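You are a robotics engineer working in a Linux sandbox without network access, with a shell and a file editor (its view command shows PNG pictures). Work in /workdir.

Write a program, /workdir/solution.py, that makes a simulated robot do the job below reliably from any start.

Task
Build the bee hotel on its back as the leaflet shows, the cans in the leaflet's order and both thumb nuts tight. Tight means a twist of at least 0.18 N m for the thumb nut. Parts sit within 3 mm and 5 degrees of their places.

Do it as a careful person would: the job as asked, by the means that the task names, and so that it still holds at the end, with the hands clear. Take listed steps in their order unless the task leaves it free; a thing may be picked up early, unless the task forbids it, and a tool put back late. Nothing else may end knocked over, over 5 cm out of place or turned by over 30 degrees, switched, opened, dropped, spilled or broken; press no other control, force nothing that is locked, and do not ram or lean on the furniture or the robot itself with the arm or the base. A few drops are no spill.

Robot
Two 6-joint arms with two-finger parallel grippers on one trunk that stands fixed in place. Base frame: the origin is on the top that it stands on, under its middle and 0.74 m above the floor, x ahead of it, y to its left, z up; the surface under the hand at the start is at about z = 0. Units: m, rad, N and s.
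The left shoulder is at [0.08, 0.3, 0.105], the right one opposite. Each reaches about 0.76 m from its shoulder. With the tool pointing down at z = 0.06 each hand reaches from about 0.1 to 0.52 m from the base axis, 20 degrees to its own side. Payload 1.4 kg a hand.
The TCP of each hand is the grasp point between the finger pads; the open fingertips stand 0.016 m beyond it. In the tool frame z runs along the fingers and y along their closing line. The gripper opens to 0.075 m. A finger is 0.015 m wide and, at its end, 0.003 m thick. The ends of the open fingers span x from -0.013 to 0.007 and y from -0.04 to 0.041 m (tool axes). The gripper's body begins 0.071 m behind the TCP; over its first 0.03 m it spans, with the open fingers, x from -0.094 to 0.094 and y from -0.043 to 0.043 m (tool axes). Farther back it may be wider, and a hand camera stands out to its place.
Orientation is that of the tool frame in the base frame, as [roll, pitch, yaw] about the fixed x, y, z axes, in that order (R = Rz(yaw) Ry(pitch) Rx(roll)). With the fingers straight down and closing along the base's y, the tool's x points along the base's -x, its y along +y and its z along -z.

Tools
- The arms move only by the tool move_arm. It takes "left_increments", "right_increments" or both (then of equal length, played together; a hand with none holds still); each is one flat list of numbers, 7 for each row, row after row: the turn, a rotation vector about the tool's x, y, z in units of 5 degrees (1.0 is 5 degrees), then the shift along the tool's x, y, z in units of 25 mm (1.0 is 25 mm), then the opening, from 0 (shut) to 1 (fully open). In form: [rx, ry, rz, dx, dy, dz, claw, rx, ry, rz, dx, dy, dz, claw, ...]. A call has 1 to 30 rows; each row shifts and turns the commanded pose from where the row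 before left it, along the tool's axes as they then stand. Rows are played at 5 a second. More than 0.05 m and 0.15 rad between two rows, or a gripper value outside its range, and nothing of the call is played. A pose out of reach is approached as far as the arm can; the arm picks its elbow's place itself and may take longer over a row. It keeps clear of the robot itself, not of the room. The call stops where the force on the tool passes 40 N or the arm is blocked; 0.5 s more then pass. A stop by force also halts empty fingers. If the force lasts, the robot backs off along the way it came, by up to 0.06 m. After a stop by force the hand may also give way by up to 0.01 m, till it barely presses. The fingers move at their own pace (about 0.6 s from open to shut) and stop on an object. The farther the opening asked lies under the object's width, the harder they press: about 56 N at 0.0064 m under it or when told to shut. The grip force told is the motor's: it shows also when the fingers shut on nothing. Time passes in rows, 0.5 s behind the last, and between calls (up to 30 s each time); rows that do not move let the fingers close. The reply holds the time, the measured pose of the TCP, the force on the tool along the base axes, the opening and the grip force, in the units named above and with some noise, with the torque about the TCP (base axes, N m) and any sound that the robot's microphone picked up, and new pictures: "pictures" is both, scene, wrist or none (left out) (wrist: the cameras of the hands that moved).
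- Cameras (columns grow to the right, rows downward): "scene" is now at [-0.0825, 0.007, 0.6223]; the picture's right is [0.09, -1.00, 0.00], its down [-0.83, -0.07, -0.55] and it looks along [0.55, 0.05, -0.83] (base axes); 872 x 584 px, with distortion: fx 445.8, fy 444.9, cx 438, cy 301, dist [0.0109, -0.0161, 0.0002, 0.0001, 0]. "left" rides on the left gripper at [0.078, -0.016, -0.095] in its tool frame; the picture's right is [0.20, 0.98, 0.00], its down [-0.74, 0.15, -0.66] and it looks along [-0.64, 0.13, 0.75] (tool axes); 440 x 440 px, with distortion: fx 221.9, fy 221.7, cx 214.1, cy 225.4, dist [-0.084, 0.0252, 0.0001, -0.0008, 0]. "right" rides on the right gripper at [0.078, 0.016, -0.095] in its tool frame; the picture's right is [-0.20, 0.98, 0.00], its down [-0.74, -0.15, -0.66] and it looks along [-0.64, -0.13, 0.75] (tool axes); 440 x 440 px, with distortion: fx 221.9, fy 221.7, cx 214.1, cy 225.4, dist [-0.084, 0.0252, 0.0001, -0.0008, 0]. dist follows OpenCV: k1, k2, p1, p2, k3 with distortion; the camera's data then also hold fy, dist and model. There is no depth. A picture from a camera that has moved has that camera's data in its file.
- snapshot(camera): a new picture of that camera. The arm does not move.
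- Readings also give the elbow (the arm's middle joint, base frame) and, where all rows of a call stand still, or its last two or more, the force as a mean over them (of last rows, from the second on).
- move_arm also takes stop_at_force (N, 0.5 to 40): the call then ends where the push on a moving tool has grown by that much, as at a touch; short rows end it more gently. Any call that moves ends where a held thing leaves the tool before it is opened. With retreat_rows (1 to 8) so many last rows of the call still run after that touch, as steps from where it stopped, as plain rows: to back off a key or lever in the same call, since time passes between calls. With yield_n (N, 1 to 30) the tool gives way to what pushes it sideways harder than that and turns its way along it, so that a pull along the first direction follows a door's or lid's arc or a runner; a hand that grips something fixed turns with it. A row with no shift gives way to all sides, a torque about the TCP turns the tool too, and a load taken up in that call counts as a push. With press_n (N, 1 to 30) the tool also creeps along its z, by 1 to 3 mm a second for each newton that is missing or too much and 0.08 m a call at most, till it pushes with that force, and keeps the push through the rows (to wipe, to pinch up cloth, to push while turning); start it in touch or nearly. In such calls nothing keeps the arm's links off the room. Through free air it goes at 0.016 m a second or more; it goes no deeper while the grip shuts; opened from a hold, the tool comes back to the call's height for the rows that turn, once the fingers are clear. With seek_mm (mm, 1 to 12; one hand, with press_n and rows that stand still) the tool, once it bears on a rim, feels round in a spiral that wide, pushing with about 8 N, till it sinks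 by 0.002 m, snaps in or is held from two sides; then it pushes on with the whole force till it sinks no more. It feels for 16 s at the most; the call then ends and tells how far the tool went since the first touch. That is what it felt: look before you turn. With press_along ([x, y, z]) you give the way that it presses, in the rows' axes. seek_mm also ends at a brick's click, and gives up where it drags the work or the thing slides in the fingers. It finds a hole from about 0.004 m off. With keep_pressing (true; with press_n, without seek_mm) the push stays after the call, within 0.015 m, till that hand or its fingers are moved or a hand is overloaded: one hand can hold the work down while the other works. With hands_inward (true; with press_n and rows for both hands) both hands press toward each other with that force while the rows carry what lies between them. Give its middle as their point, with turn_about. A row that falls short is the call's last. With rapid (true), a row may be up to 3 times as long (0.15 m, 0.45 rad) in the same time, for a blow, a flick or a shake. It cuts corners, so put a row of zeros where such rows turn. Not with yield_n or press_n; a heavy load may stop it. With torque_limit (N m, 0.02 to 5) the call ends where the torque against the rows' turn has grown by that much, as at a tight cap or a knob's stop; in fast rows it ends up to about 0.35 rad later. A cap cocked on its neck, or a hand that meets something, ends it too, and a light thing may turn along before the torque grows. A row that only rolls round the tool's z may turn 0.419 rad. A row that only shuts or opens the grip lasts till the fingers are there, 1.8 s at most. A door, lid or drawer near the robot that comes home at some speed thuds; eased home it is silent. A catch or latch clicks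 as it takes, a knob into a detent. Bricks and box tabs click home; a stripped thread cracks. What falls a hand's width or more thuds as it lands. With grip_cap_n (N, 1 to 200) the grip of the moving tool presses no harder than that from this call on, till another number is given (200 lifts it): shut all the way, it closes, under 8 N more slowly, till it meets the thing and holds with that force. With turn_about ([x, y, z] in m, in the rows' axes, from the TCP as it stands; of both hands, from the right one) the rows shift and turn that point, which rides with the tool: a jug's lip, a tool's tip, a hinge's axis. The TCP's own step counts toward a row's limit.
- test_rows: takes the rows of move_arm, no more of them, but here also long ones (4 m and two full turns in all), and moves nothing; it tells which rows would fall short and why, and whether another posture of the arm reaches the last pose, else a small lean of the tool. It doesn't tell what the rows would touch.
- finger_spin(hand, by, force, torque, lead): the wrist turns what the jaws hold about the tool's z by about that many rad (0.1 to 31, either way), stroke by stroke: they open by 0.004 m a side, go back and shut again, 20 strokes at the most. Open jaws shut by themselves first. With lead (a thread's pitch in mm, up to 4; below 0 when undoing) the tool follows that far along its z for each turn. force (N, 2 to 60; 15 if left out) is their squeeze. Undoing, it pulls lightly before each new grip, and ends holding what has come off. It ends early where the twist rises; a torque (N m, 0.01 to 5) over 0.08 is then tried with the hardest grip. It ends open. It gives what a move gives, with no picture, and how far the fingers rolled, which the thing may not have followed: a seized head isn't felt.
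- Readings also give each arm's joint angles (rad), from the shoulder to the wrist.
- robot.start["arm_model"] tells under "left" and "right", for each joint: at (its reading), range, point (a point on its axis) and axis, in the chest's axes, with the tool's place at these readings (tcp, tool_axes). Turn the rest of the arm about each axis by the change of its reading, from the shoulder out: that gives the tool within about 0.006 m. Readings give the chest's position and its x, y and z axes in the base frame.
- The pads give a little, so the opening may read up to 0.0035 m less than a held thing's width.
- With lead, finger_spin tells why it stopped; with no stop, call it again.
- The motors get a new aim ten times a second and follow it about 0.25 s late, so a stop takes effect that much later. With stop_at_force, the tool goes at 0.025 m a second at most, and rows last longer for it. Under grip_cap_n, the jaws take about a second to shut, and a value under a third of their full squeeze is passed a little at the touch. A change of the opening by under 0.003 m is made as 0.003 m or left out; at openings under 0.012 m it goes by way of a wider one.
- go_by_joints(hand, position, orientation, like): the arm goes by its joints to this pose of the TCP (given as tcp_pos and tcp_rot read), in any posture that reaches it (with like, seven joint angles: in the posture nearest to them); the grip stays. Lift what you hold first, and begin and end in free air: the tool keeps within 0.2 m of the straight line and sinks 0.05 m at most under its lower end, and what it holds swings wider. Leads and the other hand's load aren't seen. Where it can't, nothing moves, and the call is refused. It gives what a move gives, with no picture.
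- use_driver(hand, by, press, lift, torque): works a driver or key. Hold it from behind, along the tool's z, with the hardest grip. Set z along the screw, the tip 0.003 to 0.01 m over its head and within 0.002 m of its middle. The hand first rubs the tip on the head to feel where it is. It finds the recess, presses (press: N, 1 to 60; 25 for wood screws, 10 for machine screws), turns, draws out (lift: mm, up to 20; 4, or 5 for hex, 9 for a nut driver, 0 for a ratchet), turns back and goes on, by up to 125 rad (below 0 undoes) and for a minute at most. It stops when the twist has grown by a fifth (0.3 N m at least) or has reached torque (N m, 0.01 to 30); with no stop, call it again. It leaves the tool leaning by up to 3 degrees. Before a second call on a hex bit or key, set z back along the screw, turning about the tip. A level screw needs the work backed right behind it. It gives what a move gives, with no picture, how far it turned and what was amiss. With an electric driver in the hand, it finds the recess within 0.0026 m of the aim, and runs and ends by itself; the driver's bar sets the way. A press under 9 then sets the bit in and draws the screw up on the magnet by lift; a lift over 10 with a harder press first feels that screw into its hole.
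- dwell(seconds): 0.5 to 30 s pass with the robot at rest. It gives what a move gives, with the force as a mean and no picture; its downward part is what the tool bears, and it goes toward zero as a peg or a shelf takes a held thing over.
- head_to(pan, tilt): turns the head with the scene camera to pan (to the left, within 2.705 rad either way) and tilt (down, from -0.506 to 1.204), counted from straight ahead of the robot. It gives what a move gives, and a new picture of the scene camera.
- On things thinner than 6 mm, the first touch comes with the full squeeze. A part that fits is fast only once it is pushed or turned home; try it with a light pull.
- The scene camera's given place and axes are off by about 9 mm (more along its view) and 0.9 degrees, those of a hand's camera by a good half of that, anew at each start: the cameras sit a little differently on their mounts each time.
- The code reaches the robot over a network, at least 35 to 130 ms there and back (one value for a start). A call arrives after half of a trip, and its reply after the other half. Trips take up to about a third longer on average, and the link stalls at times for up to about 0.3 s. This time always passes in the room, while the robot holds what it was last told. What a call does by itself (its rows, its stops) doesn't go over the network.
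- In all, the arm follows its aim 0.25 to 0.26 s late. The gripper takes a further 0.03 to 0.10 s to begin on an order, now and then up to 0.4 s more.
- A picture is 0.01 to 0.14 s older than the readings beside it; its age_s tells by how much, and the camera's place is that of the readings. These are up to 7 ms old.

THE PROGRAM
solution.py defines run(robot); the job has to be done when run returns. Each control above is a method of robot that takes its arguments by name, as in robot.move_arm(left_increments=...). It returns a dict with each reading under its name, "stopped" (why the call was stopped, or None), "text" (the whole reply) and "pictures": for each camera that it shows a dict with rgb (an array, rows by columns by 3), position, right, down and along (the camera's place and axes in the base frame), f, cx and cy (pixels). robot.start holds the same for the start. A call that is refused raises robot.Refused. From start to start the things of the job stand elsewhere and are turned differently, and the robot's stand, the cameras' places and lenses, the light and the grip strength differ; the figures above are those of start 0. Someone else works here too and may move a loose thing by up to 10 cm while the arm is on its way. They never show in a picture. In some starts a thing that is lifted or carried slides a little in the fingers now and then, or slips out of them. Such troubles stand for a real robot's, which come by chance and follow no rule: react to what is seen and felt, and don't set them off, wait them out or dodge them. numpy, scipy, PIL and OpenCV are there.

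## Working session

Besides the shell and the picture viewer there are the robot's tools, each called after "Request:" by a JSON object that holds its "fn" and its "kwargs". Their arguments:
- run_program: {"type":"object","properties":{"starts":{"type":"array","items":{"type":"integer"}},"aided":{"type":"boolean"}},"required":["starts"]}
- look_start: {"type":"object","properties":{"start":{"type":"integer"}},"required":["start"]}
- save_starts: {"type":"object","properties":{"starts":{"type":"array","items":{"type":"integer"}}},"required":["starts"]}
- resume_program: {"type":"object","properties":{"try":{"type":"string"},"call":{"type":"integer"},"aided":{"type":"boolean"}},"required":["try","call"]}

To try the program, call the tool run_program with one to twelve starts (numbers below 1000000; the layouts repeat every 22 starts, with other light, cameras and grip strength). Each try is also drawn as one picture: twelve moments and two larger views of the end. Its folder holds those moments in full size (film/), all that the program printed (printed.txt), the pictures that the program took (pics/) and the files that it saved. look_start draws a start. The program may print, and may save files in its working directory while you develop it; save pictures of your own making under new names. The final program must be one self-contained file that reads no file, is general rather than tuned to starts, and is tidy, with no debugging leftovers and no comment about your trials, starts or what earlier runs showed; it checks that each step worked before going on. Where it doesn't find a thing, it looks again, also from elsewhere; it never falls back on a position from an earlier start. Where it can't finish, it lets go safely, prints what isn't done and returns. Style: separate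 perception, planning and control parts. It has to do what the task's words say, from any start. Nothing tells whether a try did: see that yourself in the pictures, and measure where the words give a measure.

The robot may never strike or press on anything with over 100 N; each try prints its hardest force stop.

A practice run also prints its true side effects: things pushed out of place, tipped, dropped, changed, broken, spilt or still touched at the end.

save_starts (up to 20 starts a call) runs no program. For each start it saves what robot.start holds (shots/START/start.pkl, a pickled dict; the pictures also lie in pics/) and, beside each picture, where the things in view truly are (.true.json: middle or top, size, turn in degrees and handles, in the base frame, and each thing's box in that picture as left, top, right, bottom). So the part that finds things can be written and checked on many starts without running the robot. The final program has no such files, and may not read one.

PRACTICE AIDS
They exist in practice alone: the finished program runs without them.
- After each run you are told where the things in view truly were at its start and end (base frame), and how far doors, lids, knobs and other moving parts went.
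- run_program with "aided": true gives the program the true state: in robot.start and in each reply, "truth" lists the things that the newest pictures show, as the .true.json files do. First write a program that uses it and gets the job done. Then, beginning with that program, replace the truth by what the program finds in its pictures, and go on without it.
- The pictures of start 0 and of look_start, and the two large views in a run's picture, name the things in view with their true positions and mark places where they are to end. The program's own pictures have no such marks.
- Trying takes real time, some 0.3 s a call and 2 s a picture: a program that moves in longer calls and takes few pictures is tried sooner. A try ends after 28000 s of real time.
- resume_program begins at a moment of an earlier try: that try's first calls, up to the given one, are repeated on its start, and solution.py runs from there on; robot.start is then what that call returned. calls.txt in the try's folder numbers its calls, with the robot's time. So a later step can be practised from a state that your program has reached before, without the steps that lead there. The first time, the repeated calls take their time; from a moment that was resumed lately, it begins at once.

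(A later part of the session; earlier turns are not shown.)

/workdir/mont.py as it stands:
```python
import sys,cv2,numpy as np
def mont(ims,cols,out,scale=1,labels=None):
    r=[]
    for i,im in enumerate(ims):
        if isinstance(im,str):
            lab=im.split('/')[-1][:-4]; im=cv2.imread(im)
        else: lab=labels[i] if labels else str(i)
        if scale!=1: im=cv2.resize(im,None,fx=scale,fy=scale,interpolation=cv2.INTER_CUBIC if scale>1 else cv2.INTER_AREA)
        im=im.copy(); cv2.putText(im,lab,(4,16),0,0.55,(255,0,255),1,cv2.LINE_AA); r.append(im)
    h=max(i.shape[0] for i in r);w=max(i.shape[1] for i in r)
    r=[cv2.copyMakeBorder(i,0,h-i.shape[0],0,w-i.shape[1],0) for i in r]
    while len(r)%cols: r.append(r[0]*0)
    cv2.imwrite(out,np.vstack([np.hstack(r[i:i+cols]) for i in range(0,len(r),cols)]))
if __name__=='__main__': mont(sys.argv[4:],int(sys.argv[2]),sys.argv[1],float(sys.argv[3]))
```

```bash
cd /workdir && ls runs/052_start100/pics | grep png | head -70 | tr '\n' ' '; echo; ls runs/052_start101/pics | grep png | wc -l; cat src/f_world.py src/g_scene.py
```

```text
000_left.png 000_right.png 000_scene.png 004_scene.png 005_scene.png 006_scene.png 007_scene.png 008_scene.png 009_scene.png 013_right.png 015_right.png 018_right.png 024_left.png 026_left.png 029_left.png 030_scene.png 034_left.png 036_left.png 042_left.png 048_scene.png 051_scene.png 052_scene.png 053_scene.png 054_scene.png 055_scene.png 056_scene.png 058_left.png 061_left.png 063_scene.png 067_left.png 069_left.png 075_left.png 079_left.png 081_left.png 084_left.png 089_scene.png 090_left.png 094_left.png 099_left.png 103_scene.png 104_left.png 108_left.png 111_left.png 115_scene.png 116_left.png 120_left.png 125_left.png 131_left.png 133_left.png 142_left.png 143_scene.png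 151_right.png 153_right.png 158_right.png 160_right.png 163_right.png 168_right.png 174_scene.png 175_right.png 180_right.png 187_right.png 189_right.png 194_right.png 200_scene.png 201_right.png 205_right.png 210_right.png 216_scene.png 217_right.png 221_right.png 
758


# ======================================================================================
# Perception: one Kalman filter holds where every thing, camera and hand truly is
# ======================================================================================

def spread(turns, shifts):
    """The covariance of a twist from its deviations, in degrees and mm."""
    return np.diag(np.r_[np.broadcast_to(turns, 3) * DEG, np.broadcast_to(shifts, 3)] ** 2)


class Belief:
    """The joint covariance of all estimates, each of which owns a slice of it."""

    def __init__(self):
        self.covariance = np.zeros((0, 0))
        self.owners = []

    def enrol(self, owner, covariance):
        span = slice(len(self.covariance), len(self.covariance) + len(covariance))
        self.covariance = np.pad(self.covariance, (0, len(covariance)))
        self.covariance[span, span] = covariance
        self.owners.append(owner)
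        return span

    def reset(self, span, covariance):
        self.covariance[span], self.covariance[:, span] = 0, 0
        self.covariance[span, span] = covariance

    def loosen(self, span, covariance):
        self.covariance[span, span] += covariance

    def fade(self, span, kept, deviations):
        """Keeps only a share of what is known about some estimates."""
        self.covariance[span] *= kept[:, None]
        self.covariance[:, span] *= kept
        self.loosen(span, np.diag((1 - kept ** 2) * deviations ** 2))

    def relative(self, origin, node):
        """The pose of node in origin's axes, and its twist for a change of each estimate."""
        if origin is None:
            return node.placed()
        (start, start_slopes), (end, end_slopes) = origin.placed(), node.placed()
        pose = inverse(start) @ end
        return pose, end_slopes - adjoint(inverse(pose)) @ start_slopes

    def doubt(self, slopes):
        return slopes @ self.covariance @ slopes.T

    def fuse(self, slopes, floor, information, pull):
        """Takes in a measurement of a twist, in information form; floor is its own further scatter."""
        link = self.covariance @ slopes.T
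        gain = link @ np.linalg.inv(np.eye(len(floor)) + information @ (slopes @ link + floor))
        change = gain @ pull
        self.covariance -= gain @ information @ link.T
        self.covariance = (self.covariance + self.covariance.T) / 2
        for owner in self.owners:
            owner.correct(change[owner.span])


class Node:
    """Something with an estimated pose in its parent's axes; no parent means the base frame."""

    def __init__(self, belief, parent, local, covariance):
        self.belief, self.parent, self.local = belief, parent, local
        self.span = belief.enrol(self, covariance)

    def correct(self, twist):
        self.local = twisted(self.local, twist)

    def pose(self):
        return self.parent.pose() @ self.local if self.parent else self.local

    def placed(self):
        """The pose in the base frame, and its twist for a change of each estimate."""
        pose, slopes = self.local, np.zeros((6, len(self.belief.covariance)))
        if self.parent:
            above, slopes = self.parent.placed()
            pose, slopes = above @ pose, adjoint(inverse(pose)) @ slopes
        slopes[:, self.span] += np.eye(6)
        return pose, slopes

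    def put(self, parent, local, covariance):
        """Starts the estimate afresh."""
        self.parent, self.local = parent, local
        self.belief.reset(self.span, covariance)

    def reframe(self, axes):
        """Keeps the estimate, but gives it for other axes, which ride with the old ones."""
        self.local, slopes, covariance = self.local @ axes, adjoint(inverse(axes)), self.belief.covariance
        covariance[self.span] = slopes @ covariance[self.span]
        covariance[:, self.span] = covariance[:, self.span] @ slopes.T

    def attach(self, parent):
        """Keeps the estimate, but lets it ride with another parent."""
        self.local, slopes = self.belief.relative(parent, self)
        self.parent, covariance = parent, self.belief.covariance
        covariance[self.span] = slopes @ covariance
        covariance[:, self.span] = covariance @ slopes.T


class Tool:
    """Where a hand truly is: its reading, plus the joints' offsets, sag and backlash."""

    MASSES = np.array([1.3, 1.0, 0.45, 0.4, 0.7])                       # kg, from the upper arm to the gripper
    SAG = np.array([0, 0.055, 0.03, 0.26, 0.45, 0]) * DEG               # per N m
    PLAY = np.array([0, 0, 0, 0.16, 0.05, 0]) * DEG                     # towards the load
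    BACKLASH = np.array([0.15, 0.055, 0.03, 0.05, 0.12, 0.04]) * DEG    # against the last motion
    DRIFT = np.array([0.06, 0.08, 0.08, 0.12, 0.1, 0.1]) * DEG          # changes slowly with the posture
    SLACK = np.array([0.04, 0.03, 0.03, 0.045, 0.045, 0.04]) * DEG      # new with each move
    JOLT = np.diag(np.pad([0.1, 0.15, 0.15, 0.5, 0.3, 0.1], (18, 6)) * DEG) ** 2    # a rare jump in the drift

    def __init__(self, belief, linkage, root):
        self.belief, self.linkage, self.root = belief, linkage, root
        self.values = np.r_[np.zeros(6), self.SAG, self.PLAY, np.zeros(12)]
        offsets = np.array([0.8, 0.8, 0.8, 1.7, 1.5, 2.5]) * DEG
        deviations = np.r_[offsets, self.SAG * 0.4, self.PLAY * 0.6, self.DRIFT, self.SLACK]
        self.span = belief.enrol(self, np.diag(deviations ** 2))
        self.reading, self.lag, self.opening = linkage.home, np.zeros(6), FULL_OPENING
        self.held, self.gap, self.known = None, 0.0, None

    def correct(self, change):
        self.values, self.known = self.values + change, None

    def follow(self, read_pose, opening):
        """Takes in a new reading."""
        reading = self.linkage.solve(read_pose)[0]
        step = reading - self.reading
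        kept = np.repeat(np.exp(-np.abs(step).max() / np.array([0.6, 0.004])), 6)
        self.values[-12:] *= kept
        self.belief.fade(slice(self.span.stop - 12, self.span.stop), kept, np.r_[self.DRIFT, self.SLACK])
        self.lag = np.clip(self.lag - step, -self.BACKLASH, self.BACKLASH)
        self.reading, self.opening, self.known = reading, opening, None

    def torques(self, joints, links=1.0):
        """What the weights of the links and of the load do to each joint, in N m."""
        tool, (pivots, axes) = self.linkage.forward(joints), self.linkage.hinges(joints)
        on_tool = np.array([(-30, 0, -90, 1), (0, 0, 25, 1)]) @ np.swapaxes(tool[..., :3, :], -1, -2)
        centres = np.concatenate([(pivots[..., 1:3, :] + pivots[..., 2:4, :]) / 2, pivots[..., 4:, :], on_tool], -2)
        masses = np.r_[links * self.MASSES, self.load()] * np.triu(np.ones((6, 6)), -1)
        arms = masses @ centres - masses.sum(1)[:, None] * pivots
        return (np.cross(arms, -0.00981 * UP) * axes).sum(-1)

    def load(self):
        return self.held.kind.mass if self.held else 0.0

    def features(self, joints):
        torques = self.torques(joints)
        ones = np.ones_like(torques)
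        return np.stack([ones, torques, np.tanh(torques / 0.05), ones, ones], -2)

    def error(self, joints):
        """What the joints truly stand beyond their readings."""
        return (self.features(joints) * self.values.reshape(5, 6)).sum(-2) + self.lag

    def joints(self):
        return self.reading + self.error(self.reading)

    def joints_for(self, poses):
        """The true joints for each true pose of the tool, and how far their readings stay within range."""
        joints, margin = self.linkage.solve(inverse(self.root.pose()) @ poses)
        readings = joints - self.error(joints)
        spare = np.minimum(readings - self.linkage.low, self.linkage.high - readings).min(-1)
        return joints, np.where(margin > -1, spare, -1)

    def pose_at(self, joints):
        return self.root.pose() @ self.linkage.forward(joints)

    def pose(self):
        return self.placed()[0]

    def placed(self):
        if self.known is None:
            joints = self.joints()
            own = self.linkage.jacobian(joints) @ np.hstack([np.diag(row) for row in self.features(self.reading)])
            self.known = self.linkage.forward(joints), own
        (local, own), (above, slopes) = self.known, self.root.placed()
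        slopes = adjoint(inverse(local)) @ slopes
        slopes[:, self.span] += own
        return above @ local, slopes


# ======================================================================================
# Perception: the things on the table, kept up to date from every picture
# ======================================================================================

TABLE_AREA = (-20, 650, -750, 850)
PICTURE_FLOOR = spread(0.06, 0.15)


def read_pose(reply, hand):
    rotation = Rotation.from_euler("xyz", reply[f"{hand}_tcp_rot"]).as_matrix()
    return pose_of(rotation, np.array(reply[f"{hand}_tcp_pos"]) * 1000)


def area_round(thing, reach):
    """The part of the table that lies within reach of a thing: the least and the greatest x, then y."""
    limits = np.reshape(TABLE_AREA, (2, 2))
    return np.clip(thing.pose()[:2, 3:] + (-reach, reach), limits[:, :1], limits[:, 1:]).ravel()


class Thing(Node):
    def __init__(self, belief, kind, parent, local, covariance):
        super().__init__(belief, parent, local, covariance)
        self.kind, self.fitted, self.has_fallen, self.propped = kind, False, False, False

    def top(self):
        return apply(self.pose(), self.kind.height * UP)

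    def faces(self, point):
        """Whether the end that belongs at the top is the one nearer to a point."""
        return bool(apply(inverse(self.pose() @ self.kind.standing), point)[2] > self.kind.upright.height / 2)

    def at_pinch(self, covariance):
        """A held thing's covariance, from one that is given at the fingertips in the tool's axes."""
        slopes = adjoint(inverse(self.local) @ pose_of(None, 10 * UP))
        return slopes @ covariance @ slopes.T

    def leeway(self):
        """The covariance of a small, unnoticed move: in the fingers, in its seat or over the table."""
        if isinstance(self.parent, Tool):
            return self.at_pinch(spread((0.1, 3, 0.1), (1.5, 0.1, 2)))
        if self.parent:
            return spread((1.5, 1.5, 0.7 if self.kind.period else 0.01), (1, 1, 2.5))
        return spread(3, 4) if self.propped else spread((0.01, 0.01, 2 if self.kind.period else 0.01), (4, 4, 0.01))

    def is_snug(self):
        """Whether it can only move together with what carries it."""
        if not isinstance(self.parent, Thing):
            return False
        return bool(self.parent.kind.contents) or (self.fitted and not self.kind.roomy)

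    def lineage(self):
        """What stands on the table and carries this thing, what is between them, and the thing itself."""
        return [*self.parent.lineage(), self] if isinstance(self.parent, Thing) else [self]


@dataclass
class Sighting:
    kind: Kind
    colour: float
    fit: Fit
    pose: np.ndarray    # in the base frame

    @property
    def merit(self):
        """By how much it passes the limits for its kind."""
        colour, edges = self.colour - self.kind.least[0], self.fit.score - self.kind.least[1]
        return min(colour + edges, 0.1 + 2 * min(colour, edges))


class World:
    """All that the robot believes about itself and the things."""

    def __init__(self, start):
        self.belief = belief = Belief()
        leaning = pose_of(turn([0, -1.1 * DEG, 0]), -2.7 * UP)
        trunk = Node(belief, None, leaning, spread((0.4, 0.7, 0.01), (0.05, 0.05, 3)))
        self.head = Node(belief, None, View("scene", start["pictures"]["scene"]).read_pose, spread(0.05, 0.3))
        self.cameras = {"scene": Node(belief, self.head, np.eye(4), spread(0.7, 7))}
        self.tools, self.links, self.tints = {}, {}, {}
        self.things, self.lost, self.mirages = [], [], []
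        self.mounts = {hand: inverse(read_pose(start, hand)) @ View(hand, start["pictures"][hand]).read_pose
                       for hand in HANDS}
        for hand, mount in self.mounts.items():
            tool = Tool(belief, Linkage(start, hand), Node(belief, trunk, np.eye(4), spread(0.1, 3)))
            self.tools[hand], self.links[hand] = tool, arm_solids(tool.linkage)
            self.cameras[hand] = Node(belief, tool, mount, spread(0.4, 4.5))

    def take(self, reply):
        """Takes in the readings of a reply, and gives its pictures."""
        for hand, tool in self.tools.items():
            if f"{hand}_tcp_pos" in reply:
                tool.follow(read_pose(reply, hand), reply[f"{hand}_gripper_width"] * 1000)
        views = {camera: View(camera, picture) for camera, picture in (reply.get("pictures") or {}).items()}
        if "scene" in views and np.abs(views["scene"].read_pose - self.head.local)[:3, :3].max() > 0.02:
            self.head.put(None, views["scene"].read_pose, spread(0.08, 0.5))
        return views

    def is_at_rest(self, view):
        """Whether the camera that took a picture stands where its arm was last read."""
        if view.camera == "scene":
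            return True
        tool = self.tools[view.camera]
        twist = twist_between(tool.linkage.forward(tool.reading) @ self.mounts[view.camera], view.read_pose)
        return np.linalg.norm(twist[:3]) < 0.5 * DEG and np.linalg.norm(twist[3:]) < 2.5

    def all_of(self, kind):
        return [thing for thing in self.things if thing.kind.upright is kind]

    def one(self, kind):
        return next(iter(self.all_of(kind)), None)

    def with_riders(self, thing):
        return [other for other in self.things if thing in other.lineage()]

    def missing(self):
        kinds = dict.fromkeys([*ON_THE_TABLE, *(part.kind.upright for part in self.lost)])
        return [kind for kind in kinds if len(self.all_of(kind)) < kind.count]

    def obstacles(self, without=()):
        """The solids that stand on the table, each with its pose."""
        standing = [thing for thing in self.things if thing not in without and not isinstance(thing.parent, Tool)]
< truncated lines 306-376 >
...t.kind.turns() @ part.kind.quarter, part.local[2, :3]
        part.reframe(options[np.argmin(options[:, :3, 2] @ fingers)])
        part.kind = part.kind.righted

    def sink(self, nut, depth):
        """A nut has been turned, and should have gone so far down its stud."""
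        nut.local = shifted(nut.local, -depth * UP)
        self.belief.loosen(nut.span, spread(0.01, (0.01, 0.01, 0.05 + 0.25 * depth)))

    def settle(self, part, local=None):
        """A part stands flat in its seat, or else on the table."""
        if local is None:
            self.constrain(None, part, flattened(part.local), spread((0.05, 0.05, 100), (100, 100, 0.15)))
        else:
            self.constrain(part.parent, part, local,
                           spread((0.3, 0.3, 0.6 if part.kind.period else 100), (*[part.kind.lead_in / 2] * 2, 0.3)))

    def touch(self, part, owner, point, height):
        """A point of a held part has met something at this height in its owner's axes."""
        self.belief.loosen(part.span, 0.5 * part.leeway())
        pose, slopes = self.belief.relative(owner, part)
        slope = np.r_[np.cross(point, pose[2, :3]), pose[2, :3]] / 0.7
        miss = (height - apply(pose, point)[2]) / 0.7
        self.belief.fuse(slopes, np.zeros((6, 6)), np.outer(slope, slope), slope * miss)

    def see_fingers(self, view):
        """Learns from its fingers where a hand's camera sits."""
        camera, tool = self.cameras[view.camera], self.tools[view.camera]
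        expected, slopes = self.belief.relative(camera, tool)
        floor = spread(0.15, 0.8)
        fit = best_fit(view, finger_shape(view.camera, tool.opening), expected, self.belief.doubt(slopes) + floor, [])
        note("fingers", view, fit)  #dev
        if fit and fit.score > 0.6 and fit.surprise < 30:
            self.fuse(camera, tool, fit, floor)

    def see(self, view, thing, leeways=()):
        """Fits a thing near where it is believed, with more and more leeway if need be. None if it is out of sight."""
        camera, tool = self.cameras[view.camera], self.tools.get(view.camera)
        shape, own = thing.kind.shape, [thing]
        if thing.kind.contents:
            shape, own = self.whole_shape(thing.kind, thing), self.with_riders(thing)
        expected, slopes = self.belief.relative(camera, thing)
        floor = PICTURE_FLOOR * (100 if thing.kind is LEAFLET else 1)
        prior, blockers = self.belief.doubt(slopes) + floor, self.blockers(view.camera, own)
        fit, granted = best_fit(view, shape, expected, prior, blockers), 0
        if fit is None:
            return None
        note(thing, view, fit, expected)  #dev
        least = min(0.85 * thing.kind.least[1], 0.36 if thing.kind.righted else 0.47)
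        mover = thing.lineage()[0] if thing.is_snug() else thing
        jolt = slopes[:, tool.span] @ tool.JOLT @ slopes[:, tool.span].T if tool else 0
        slide = slopes[:, mover.span] @ mover.leeway() @ slopes[:, mover.span].T
        for leeway in leeways:
            if fit.count >= 30 and (fit.score < (least if thing.parent else 0.62) or fit.surprise > 20):
                looser = best_fit(view, shape, expected, prior + jolt + leeway ** 2 * slide, blockers, 30)
                note(thing, view, looser, expected, "loose", leeway)  #dev
                gain = max(0.1, 1.4 / math.sqrt(fit.count)) if thing.parent or fit.score >= least else 0.1
                if looser and looser.score > max(least + 0.03, fit.score + (gain if fit.surprise < 25 else -0.01)):
                    fit, granted = looser, leeway
        if fit.score < least or fit.surprise > 40:
            return False if fit.count >= 30 else None
        if granted:
            self.belief.loosen(mover.span, granted ** 2 * mover.leeway())
            if tool and thing.parent is not tool:
                self.belief.loosen(tool.span, tool.JOLT)
        self.fuse(camera, thing, fit, floor)
        return not (tool and thing.has_fallen and not thing.parent and self.turn_round(view, thing))

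    def turn_round(self, view, part):
        """Swaps the ends of a part on the table if the view shows it the other way round; gives whether it does."""
        forms = [part.kind.upright, *FALLEN.get(part.kind.upright, ())]
        if len(forms) < 3 or not part.kind.shape.rods or part.kind.upright is NUT:
            return False
        if self.shows_top(view, part) in (None, part.faces(self.cameras[view.camera].pose()[:3, 3])):
            return False
        part.reframe(level_pose(0, 0, 0, math.pi))
        part.kind = forms[2 - forms.index(part.kind)]
        return True

    def shows_top(self, view, part):
        """Whether the end of a round part that faces the camera has the holes of its top; None if that is unclear."""
        kind, camera = part.kind.upright, self.cameras[view.camera].pose()
        pose, height = inverse(camera) @ part.pose() @ part.kind.standing, kind.height * part.faces(camera[:3, 3])
        rings = [circle(share * kind.width / 2, 16) for share in (0.05, 0.15, 0.3, 0.45, 0.6)]
        face = apply(pose, at_height(rings, height))
        facing = unit(inverse(pose)[:3, 3] - height * UP)[2] * (1 if height else -1)
        if facing < 0.3 or not (view.shows(face) & in_sight(face, self.blockers(view.camera, [part]))).all():
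            return None
        contrast = np.ptp(np.percentile(sample(view.tints, view.project(face))[:, 0], (8, 70)))
        note("ends", part.kind.name, bool(height), facing, contrast)  #dev
        return True if contrast > 0.3 else False if contrast < 0.16 else None

    def see_all(self, view, closely=()):
        """Refines the things on the table, and some others; gives for each whether it is where it is believed."""
        eye, overview = self.cameras[view.camera].pose()[:3, 3], view.camera == "scene"
        standing = [thing for thing in self.things if thing.parent is None
                    and (overview or thing in closely or np.linalg.norm(thing.top() - eye) < 420)]
        standing.sort(key=lambda thing: (thing.kind is not FRAME, thing.kind is LEAFLET,
                                         -thing.kind.shape.solids[0].radius))
        leeways = {thing: (1,) if overview or thing.kind is FRAME else () for thing in standing}
        leeways.update(dict.fromkeys(closely, (1, 3)))
        return {thing: self.see(view, thing, leeways[thing]) for thing in leeways}

    def whole_shape(self, kind, thing=None):
        """The shape with what stands in it: now, or at first if the thing is yet to be found."""
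        if thing:
            riders = [(other.kind.shape, inverse(thing.pose()) @ other.pose())
                      for other in self.with_riders(thing) if other is not thing]
        else:
            riders = [(part.shape, pose_of(None, place)) for part, place in kind.contents]
        return kind.shape.with_contents(riders) if riders else kind.shape

    def search_in(self, view, without=(), **options):
        """A search by colours, if this or an earlier picture of its camera has shown the table's colour."""
        search = Search(view, self.cameras[view.camera].pose(), self.blockers(view.camera, without), **options)
        if view.table_tint is None:
            if (tint := search.table_tint()) is not None:
                self.tints[view.camera] = np.float32(tint)
            view.table_tint = self.tints.get(view.camera)
        return None if view.table_tint is None else search

    def sightings(self, view, kind, thing=None, area=TABLE_AREA):
        """Where a kind of thing seems to stand in a view, best first, leaving out places that are taken."""
        own = self.with_riders(thing)
        search, shape, found = self.search_in(view, own), self.whole_shape(kind, thing), []
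        if not search:
            return found
        camera, slopes = self.cameras[view.camera].placed()
        yaws, lateral = (0, kind.period), spread((0.3, 0.3, 3 if kind.period else 0.01), (4, 4, 0.5))
        if kind is LEAFLET:
            yaws, lateral = (-0.6, 0.6), spread((0.3, 1, 3), (10, 10, 2))
        off_the_table = np.outer(*[[1, 1, 0, 0, 0, 1]] * 2)
        for colour, pose in search.candidates(shape, np.eye(4), yaws, area, kind.count + 3):
            if colour > 0.7 * kind.least[0] and self.is_free(shape, pose, own):
                expected = inverse(camera) @ pose
                prior = lateral + self.belief.doubt(adjoint(inverse(expected)) @ slopes) * off_the_table
                fit = best_fit(view, shape, expected, prior, search.blockers)
                if fit:
                    found.append(Sighting(kind, colour, fit, camera @ fit.pose))
        note("sightings", view, kind, found)  #dev
        return sorted(found, key=lambda sighting: -sighting.merit)

    def clearance(self, points, without):
        """How far some points stay out of the things and the robot's post."""
        others = [(solid, np.eye(4)) for solid in FIXTURES[:2]]
        others += [(solid, thing.pose()) for thing in self.things if thing not in without and thing.kind is not LEAFLET
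                   for solid in thing.kind.shape.solids]
        return min(solid.distance(apply(inverse(place), points)).min() for solid, place in others)

    def is_free(self, shape, pose, without=()):
        """Whether a shape has room on the table at this pose."""
        return self.clearance(at_height(apply(pose, shape.cores())[:, :2], 5), without) > 6

    def enter(self, kind, pose, thing=None):
        """Enters a new thing or a lost one, or the new place of a known one."""
        propped = is_propped(pose)
        doubt = spread(3, 4) if propped else spread((0.05, 0.05, 3 if kind.period else 0.01), (8, 8, 0.15))
        pose = pose if propped else flattened(pose)
        thing = thing or next((part for part in self.lost if part.kind.upright is kind.upright), None)
        if thing in self.lost:
            self.lost.remove(thing)
            self.things.append(thing)
        if thing:
            thing.kind, thing.propped = kind, propped
            thing.put(None, pose, doubt)
        else:
            thing = Thing(self.belief, kind, None, pose, doubt)
            self.things += [thing] + [Thing(self.belief, part, thing, pose_of(None, place), spread(0.4, 0.4))
                                      for part, place in kind.contents]
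        return thing

    def adopt(self, view, sighting, thing=None):
        """Enters a sighting on the table, and ties it to the camera that has made it."""
        kind = sighting.kind
        thing = self.enter(kind, flattened(sighting.pose), thing)
        sheet = spread((0, 1, 0), (0, 0, 2)) * (kind is LEAFLET)
        self.belief.loosen(thing.span, spread((0, 0, 10 if kind.period else 0), (29, 29, 0)) + sheet)
        note("adopt", view, thing, sighting)  #dev
        self.fuse(self.cameras[view.camera], thing, sighting.fit, spread(0.5, 1.5))

    def is_mirage(self, sighting):
        return any(kind is sighting.kind and np.linalg.norm(place - sighting.pose[:3, 3]) < 15
                   for kind, place in self.mirages)

    def discover(self, view, least_merit):
        """Adds the missing things that a view shows well enough."""
        for kind in self.missing():
            forms = [kind, *FALLEN[kind]] if any(part.kind.upright is kind for part in self.lost) else [kind]
            sightings = [sighting for form in forms for sighting in self.sightings(view, form)]
            for sighting in sorted(sightings, key=lambda sighting: -sighting.merit):
                if (sighting.merit > least_merit and len(self.all_of(kind)) < kind.count
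                        and self.is_free(sighting.kind.shape, sighting.pose) and not self.is_mirage(sighting)):
                    self.adopt(view, sighting)

    def trace(self, searches, part, least_merit):
        """Seeks a part in several views: where it is believed, in its holder, and round about, also on other things."""
        relief, upright = Relief(self.obstacles([part])), part.kind.upright
        options, area = [(part.kind, part.pose())], area_round(part, 200)
        options += [(upright, holder.pose() @ pose_of(None, place))
                    for holder in self.things for kind, place in holder.kind.contents if kind is upright]
        for kind in (upright, *FALLEN[upright]):
            tilts = (60 * DEG, 0 if kind.shape.rods else 50 * DEG)
            options += [(kind, pose) for pose in propped_poses(searches, kind.shape, relief, tilts, area, 4)]
            options += [(kind, pose) for search in searches[::2] for _, pose in
                        search.candidates(kind.shape, np.eye(4), (0, kind.period), area, 2)]
        found = []
        for kind, pose in options:
            fit, pose = joint_fit(searches, kind.shape, pose)
            if fit and lean_of(pose) < 50 * DEG and self.clearance(apply(pose, kind.shape.cores()), [part]) > 0:
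                colour = np.mean([search.colour_scores(kind.shape, pose[None]) for search in searches])
                found.append(Sighting(kind, colour, fit, pose))
        found = sorted((sighting for sighting in found if not self.is_mirage(sighting)),
                       key=lambda sighting: 0.05 * is_propped(sighting.pose) - sighting.merit)
        note("trace", searches, found, part)  #dev
        if found and found[0].merit > least_merit:
            self.enter(found[0].kind, found[0].pose, part)
        elif part in self.things:
            self.lose(part)

    def find_again(self, view, thing, reach):
        """Searches round the place where a thing has last been."""
        found = self.sightings(view, thing.kind, thing, area_round(thing, reach))
        if found and found[0].merit > 0:
            self.adopt(view, found[0], thing)
        return bool(found and found[0].merit > 0)

    def can_order(self, view):
        """The cans' colours from left to right as the leaflet draws them, if this view shows that."""
        search = Search(view, self.cameras[view.camera].pose(), self.blockers(view.camera, [self.one(LEAFLET)]))
        for area in CAN_DRAWINGS:
            places = grid(*area, 1.0).reshape(-1, 2)
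            pixels, visible = search.visible(apply(self.one(LEAFLET).pose(), on_leaflet(places)))
            red, green, blue = np.log(sample(view.image, pixels) + 6).T
            marks = {"red": red - np.maximum(green, blue), "yellow": np.minimum(red, green) - blue, "blue": blue - red}
            if visible.all():
                middles = {}
                for colour, mark in marks.items():
                    best = np.argsort(-mark)[:25]
                    middles[colour] = np.median(places[best, 0])
                order = sorted(middles, key=lambda colour: -middles[colour])
                gaps = -np.diff([middles[colour] for colour in order])
                note("order", view, middles)  #dev
                if gaps.min() > 8 and gaps.max() < 22:
                    return order
        return None
```

```bash
cd /workdir && sed -n 118,200p src/g_scene.py; cd runs/052_start100/pics && python3 /workdir/mont.py /workdir/tmp/m.png 5 0.6 029_left.png 034_left.png 036_left.png 042_left.png 058_left.png 061_left.png 067_left.png 069_left.png 075_left.png 079_left.png 081_left.png 084_left.png 090_left.png 094_left.png 099_left.png 104_left.png 108_left.png 116_left.png 131_left.png 142_left.png; python3 /workdir/mont.py /workdir/tmp/m2.png 2 0.8 030_scene.png 048_scene.png 056_scene.png 063_scene.png
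```

```text
        kinds = dict.fromkeys([*ON_THE_TABLE, *(part.kind.upright for part in self.lost)])
        return [kind for kind in kinds if len(self.all_of(kind)) < kind.count]

    def obstacles(self, without=()):
        """The solids that stand on the table, each with its pose."""
        standing = [thing for thing in self.things if thing not in without and not isinstance(thing.parent, Tool)]
        return ([(solid, np.eye(4)) for solid in FIXTURES + ARM_FEET]
                + [(solid, thing.pose()) for thing in standing for solid in thing.kind.shape.solids])

    def blockers(self, camera, without=()):
        """What may hide a thing from a camera: (solid, its pose in the camera's axes, margin)."""
        to_camera = inverse(self.cameras[camera].pose())
        blockers = [(solid, to_camera, 3) for solid in FIXTURES]
        for hand, tool in self.tools.items():
            gripper, pose = gripper_solids(round(tool.opening)), to_camera @ tool.pose()
            if hand == camera:
                blockers += [(solid, pose, 1.2) for solid in gripper[:-1]]
            else:
                frames = to_camera @ tool.root.pose() @ tool.linkage.frames(tool.joints())
                blockers += [(solid, pose, 8) for solid in gripper]
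                blockers += [(solid, frames[link], 8) for link, solid in self.links[hand]]
        for thing in self.things:
            if thing not in without:
                pose = to_camera @ thing.pose()
                blockers += [(solid, pose, -0.2) for solid in thing.kind.shape.solids]
        return blockers

    def fuse(self, origin, node, fit, floor=PICTURE_FLOOR):
        expected, slopes = self.belief.relative(origin, node)
        self.belief.fuse(slopes, floor, fit.information, fit.information @ twist_between(expected, fit.pose) + fit.pull)

    def constrain(self, origin, node, pose, covariance):
        """Takes in what is known without a picture about the pose of node in origin's axes."""
        information = np.linalg.inv(covariance)
        self.fuse(origin, node, Fit(pose, information, np.zeros(6), 1.0, 0.0, 0), np.zeros((6, 6)))

    def grasp(self, hand, part):
        """The fingers have shut on a part: it rides with the tool now, square between them."""
        tool = self.tools[hand]
        part.attach(tool)
        tool.held, tool.gap, part.propped = part, part.kind.width, False
        askew = max(0.0, abs(part.local[1, 2]) / DEG - 4)
        jostle = spread((1.2 + askew, 1.0, 2.0 if part.kind.period else 0.01), (0.6, 1.5, 0.4))
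        self.belief.loosen(part.span, part.at_pinch(jostle))
        grip = inverse(part.local)
        across = unit(grip[:3, 1] * (1, 1, 0))
        x, y, heading = min(part.kind.holds, key=lambda hold: np.linalg.norm(hold[:2] - grip[:2, 3]))
        if part.kind.period:
            face = np.array([-math.sin(heading), math.cos(heading), 0])
            across = face * np.sign(face @ across)
        squared = turn(np.cross(grip[:3, 1], across)) @ grip[:3, :3]
        grip = pose_of(squared, grip[:3, 3] - across * (across @ (grip[:3, 3] - (x, y, 0))))
        slopes = adjoint(inverse(grip))
        play = spread((0.5 + askew, 1e4, 0.3 if part.kind.period else 1e4), (1e3, 0.5, 1e3))
        information = slopes.T @ np.linalg.inv(play) @ slopes
        self.fuse(tool, part, Fit(inverse(grip), information, np.zeros(6), 1.0, 0.0, 0))

    def release(self, hand, owner):
        tool = self.tools[hand]
        part, tool.held = tool.held, None
        part.attach(owner)
        self.belief.loosen(part.span, spread((0.7, 0.7, 0.5 if part.kind.period else 0.01), (0.8, 0.8, 1.5)))

    def lose(self, part):
        """A part has gone, nobody knows where."""
        self.things.remove(part)
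        self.lost.append(part)
        part.fitted, part.has_fallen = False, True
        if isinstance(part.parent, Tool):
            part.parent.held = None
        else:
            self.mirages.append((part.kind, part.pose()[:3, 3]))
        part.attach(None)

    def count_as_righted(self, part):
        """From now on a fallen part that a hand holds is to be set down with a quarter turn towards standing."""
        options, fingers = part.kind.turns() @ part.kind.quarter, part.local[2, :3]
        part.reframe(options[np.argmin(options[:, :3, 2] @ fingers)])
        part.kind = part.kind.righted

    def sink(self, nut, depth):
        """A nut has been turned, and should have gone so far down its stud."""
        nut.local = shifted(nut.local, -depth * UP)
```

View /workdir/tmp/m.png

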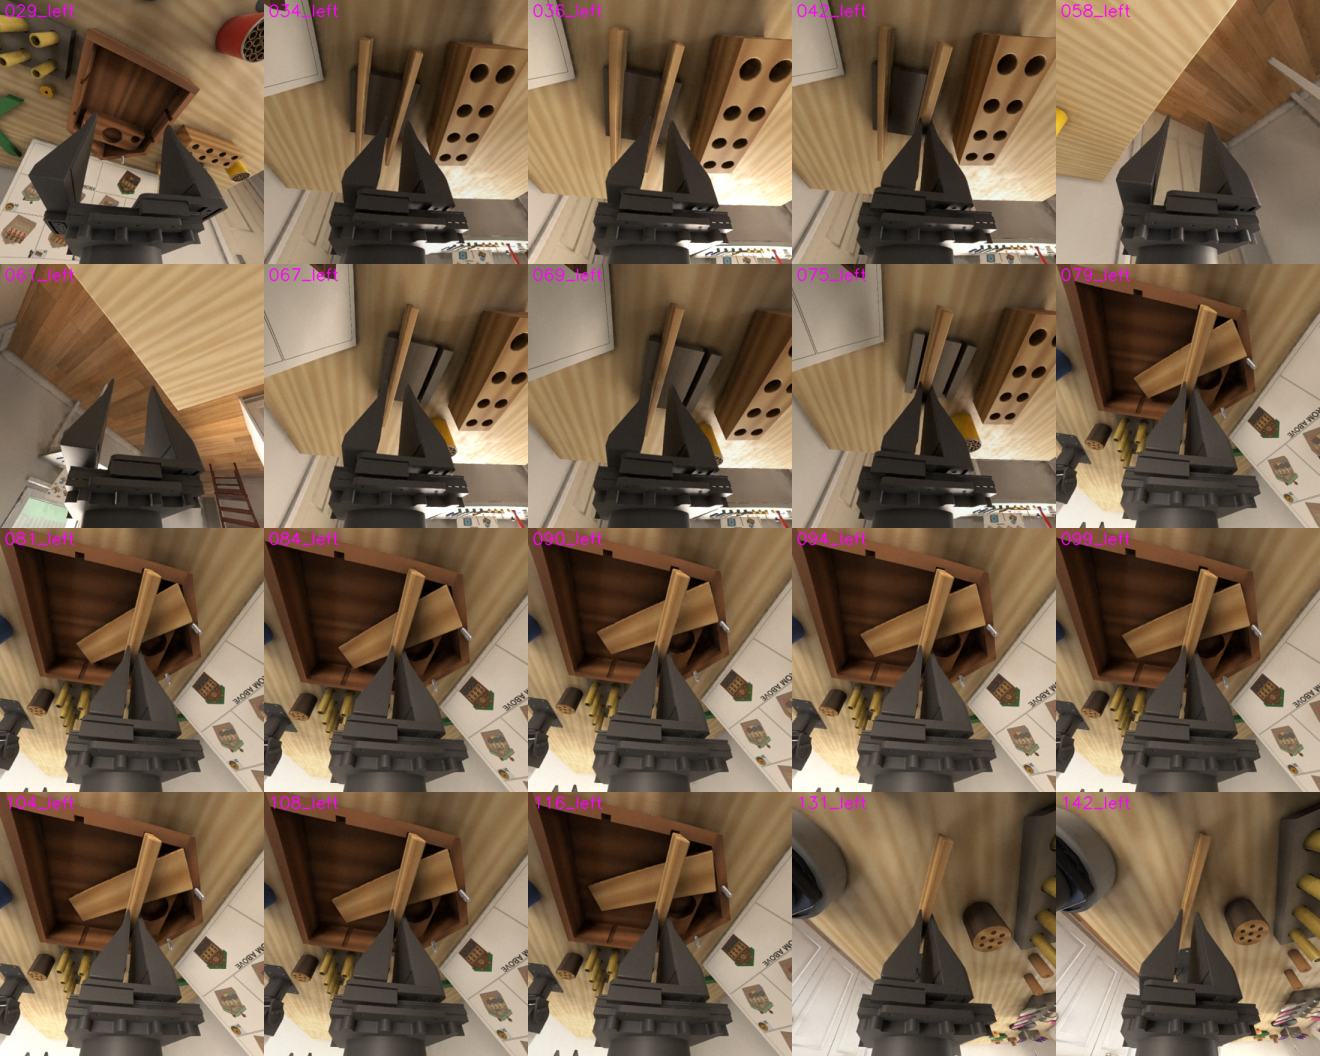

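View /workdir/tmp/m2.png

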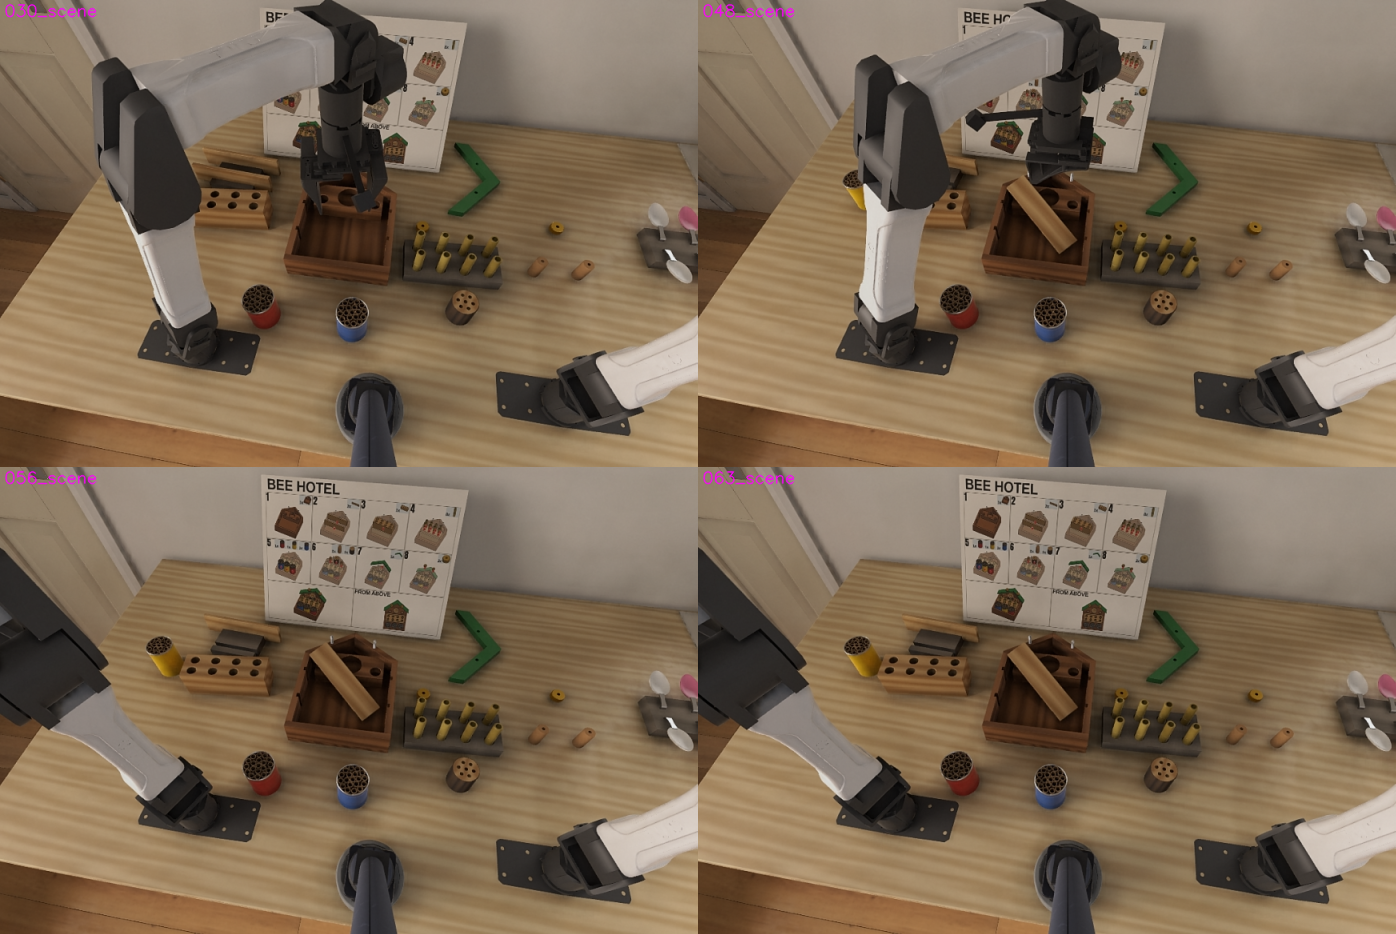

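```bash
cd /workdir/runs/052_start100/pics && ls | grep png | tail -n +120 | tr '\n' ' '; echo; grep -n "" ../calls.txt | awk '$2>585 && $2<700' | cut -d: -f2 | tr '\n' ';' | cut -c1-3000; cat 500_right.json 2>/dev/null | head -c 600
```

```text
377_left.png 380_left.png 382_scene.png 385_left.png 387_left.png 391_left.png 398_left.png 399_scene.png 402_left.png 404_left.png 409_left.png 411_left.png 413_left.png 418_left.png 425_scene.png 426_left.png 430_left.png 436_scene.png 437_left.png 441_left.png 444_left.png 450_scene.png 451_left.png 455_left.png 457_scene.png 458_left.png 463_left.png 469_scene.png 470_left.png 474_left.png 480_scene.png 481_left.png 485_left.png 489_left.png 495_scene.png 498_left.png 500_left.png 503_left.png 509_scene.png 510_left.png 515_left.png 521_scene.png 522_left.png 527_left.png 533_scene.png 534_left.png 537_left.png 539_scene.png 540_left.png 543_left.png 549_scene.png 550_left.png 553_left.png 555_scene.png 556_left.png 560_left.png 562_scene.png 565_left.png 567_left.png 573_left.png 574_scene.png 580_right.png 582_right.png 589_right.png 591_right.png 594_right.png 597_right.png 603_scene.png 604_right.png 609_right.png 615_scene.png 616_right.png 619_right.png 625_scene.png 626_right.png 631_right.png 637_scene.png 638_right.png 643_right.png 645_scene.png 646_right.png 650_right.png 653_scene.png 654_right.png 659_right.png 665_scene.png 668_right.png 671_right.png 674_right.png 680_scene.png 681_right.png 686_right.png 692_scene.png 693_right.png 696_right.png 702_scene.png 703_right.png 706_right.png 712_scene.png 713_right.png 716_right.png 722_scene.png 723_right.png 727_right.png 732_right.png 738_scene.png 739_right.png 741_right.png 742_scene.png 745_scene.png 748_right.png 752_right.png 761_right.png 762_scene.png 768_left.png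 769_left.png 770_scene.png 773_scene.png 774_scene.png 775_scene.png 776_scene.png 777_scene.png 778_scene.png 779_scene.png 780_scene.png 783_left.png 785_left.png 790_right.png 792_right.png 796_scene.png 800_right.png 801_scene.png 804_scene.png 805_scene.png 806_scene.png 807_scene.png 808_scene.png 809_scene.png 812_left.png 814_left.png 819_right.png 821_right.png 825_scene.png 828_left.png 830_left.png 835_left.png 838_left.png 840_left.png 842_left.png 851_left.png 852_scene.png 856_left.png 859_left.png 864_left.png 
639 586.4 s move_arm;640 587.4 s move_arm;641 587.5 s snapshot;642 588.4 s go_by_joints;643 589.2 s go_by_joints;644 589.2 s snapshot;645 590.1 s go_by_joints;646 590.9 s go_by_joints;647 590.9 s snapshot;648 591.8 s go_by_joints;649 592.6 s go_by_joints;650 593.4 s go_by_joints;651 594.2 s go_by_joints;652 595.5 s move_arm;653 595.6 s snapshot;654 595.8 s snapshot;655 596.7 s go_by_joints;656 597.4 s go_by_joints;657 598.2 s go_by_joints;658 599.0 s go_by_joints;659 599.1 s snapshot;660 599.9 s go_by_joints;661 600.7 s go_by_joints;662 601.5 s go_by_joints;663 602.3 s go_by_joints;664 603.7 s move_arm;665 603.7 s snapshot;666 603.9 s snapshot;667 604.8 s go_by_joints;668 605.6 s go_by_joints;669 605.6 s snapshot;670 606.5 s go_by_joints;671 607.2 s go_by_joints;672 608.0 s go_by_joints;673 608.8 s go_by_joints;674 610.2 s move_arm;675 610.2 s snapshot;676 610.5 s snapshot;677 611.3 s go_by_joints;678 612.1 s go_by_joints;679 612.1 s snapshot;680 613.0 s go_by_joints;681 613.8 s go_by_joints;682 614.6 s go_by_joints;683 615.4 s go_by_joints;684 616.7 s move_arm;685 616.8 s snapshot;686 617.0 s snapshot;687 617.9 s go_by_joints;688 618.6 s go_by_joints;689 618.7 s snapshot;690 619.6 s go_by_joints;691 620.4 s go_by_joints;692 621.1 s go_by_joints;693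 621.9 s go_by_joints;694 623.3 s move_arm;695 623.3 s snapshot;696 623.6 s snapshot;697 624.4 s go_by_joints;698 625.2 s go_by_joints;699 626.0 s go_by_joints;700 626.0 s snapshot;701 626.9 s go_by_joints;702 627.6 s go_by_joints;703 628.4 s go_by_joints;704 629.2 s go_by_joints;705 629.3 s snapshot;706 630.1 s go_by_joints;707 630.9 s go_by_joints;708 631.7 s go_by_joints;709 632.5 s go_by_joints;710 634.1 s move_arm;711 634.1 s snapshot;712 634.4 s snapshot;713 635.9 s move_arm;714 635.9 s snapshot;715 636.3 s snapshot;716 643.7 s move_arm;717 645.9 s move_arm;718 645.9 s snapshot;719 654.6 s move_arm;720 657.8 s move_arm;721 657.8 s snapshot;722 658.7 s go_by_joints;723 659.5 s go_by_joints;724 660.3 s go_by_joints;725 660.3 s snapshot;726 661.2 s go_by_joints;727 662.0 s go_by_joints;728 662.8 s go_by_joints;729 663.6 s go_by_joints;730 664.4 s go_by_joints;731 665.2 s go_by_joints;732 666.4 s move_arm;733 667.5 s move_arm;734 667.6 s snapshot;735 667.9 s snapshot;736 676.7 s move_arm;737 679.1 s move_arm;738 680.2 s move_arm;739 687.0 s move_arm;740 689.0 s move_arm;741 689.1 s snapshot;742 689.3 s snapshot;743 689.6 s snapshot;744 696.7 s move_arm;745 699.1 s move_arm;746 699.1 s snapshot;747 699.5 s snapshot;
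```

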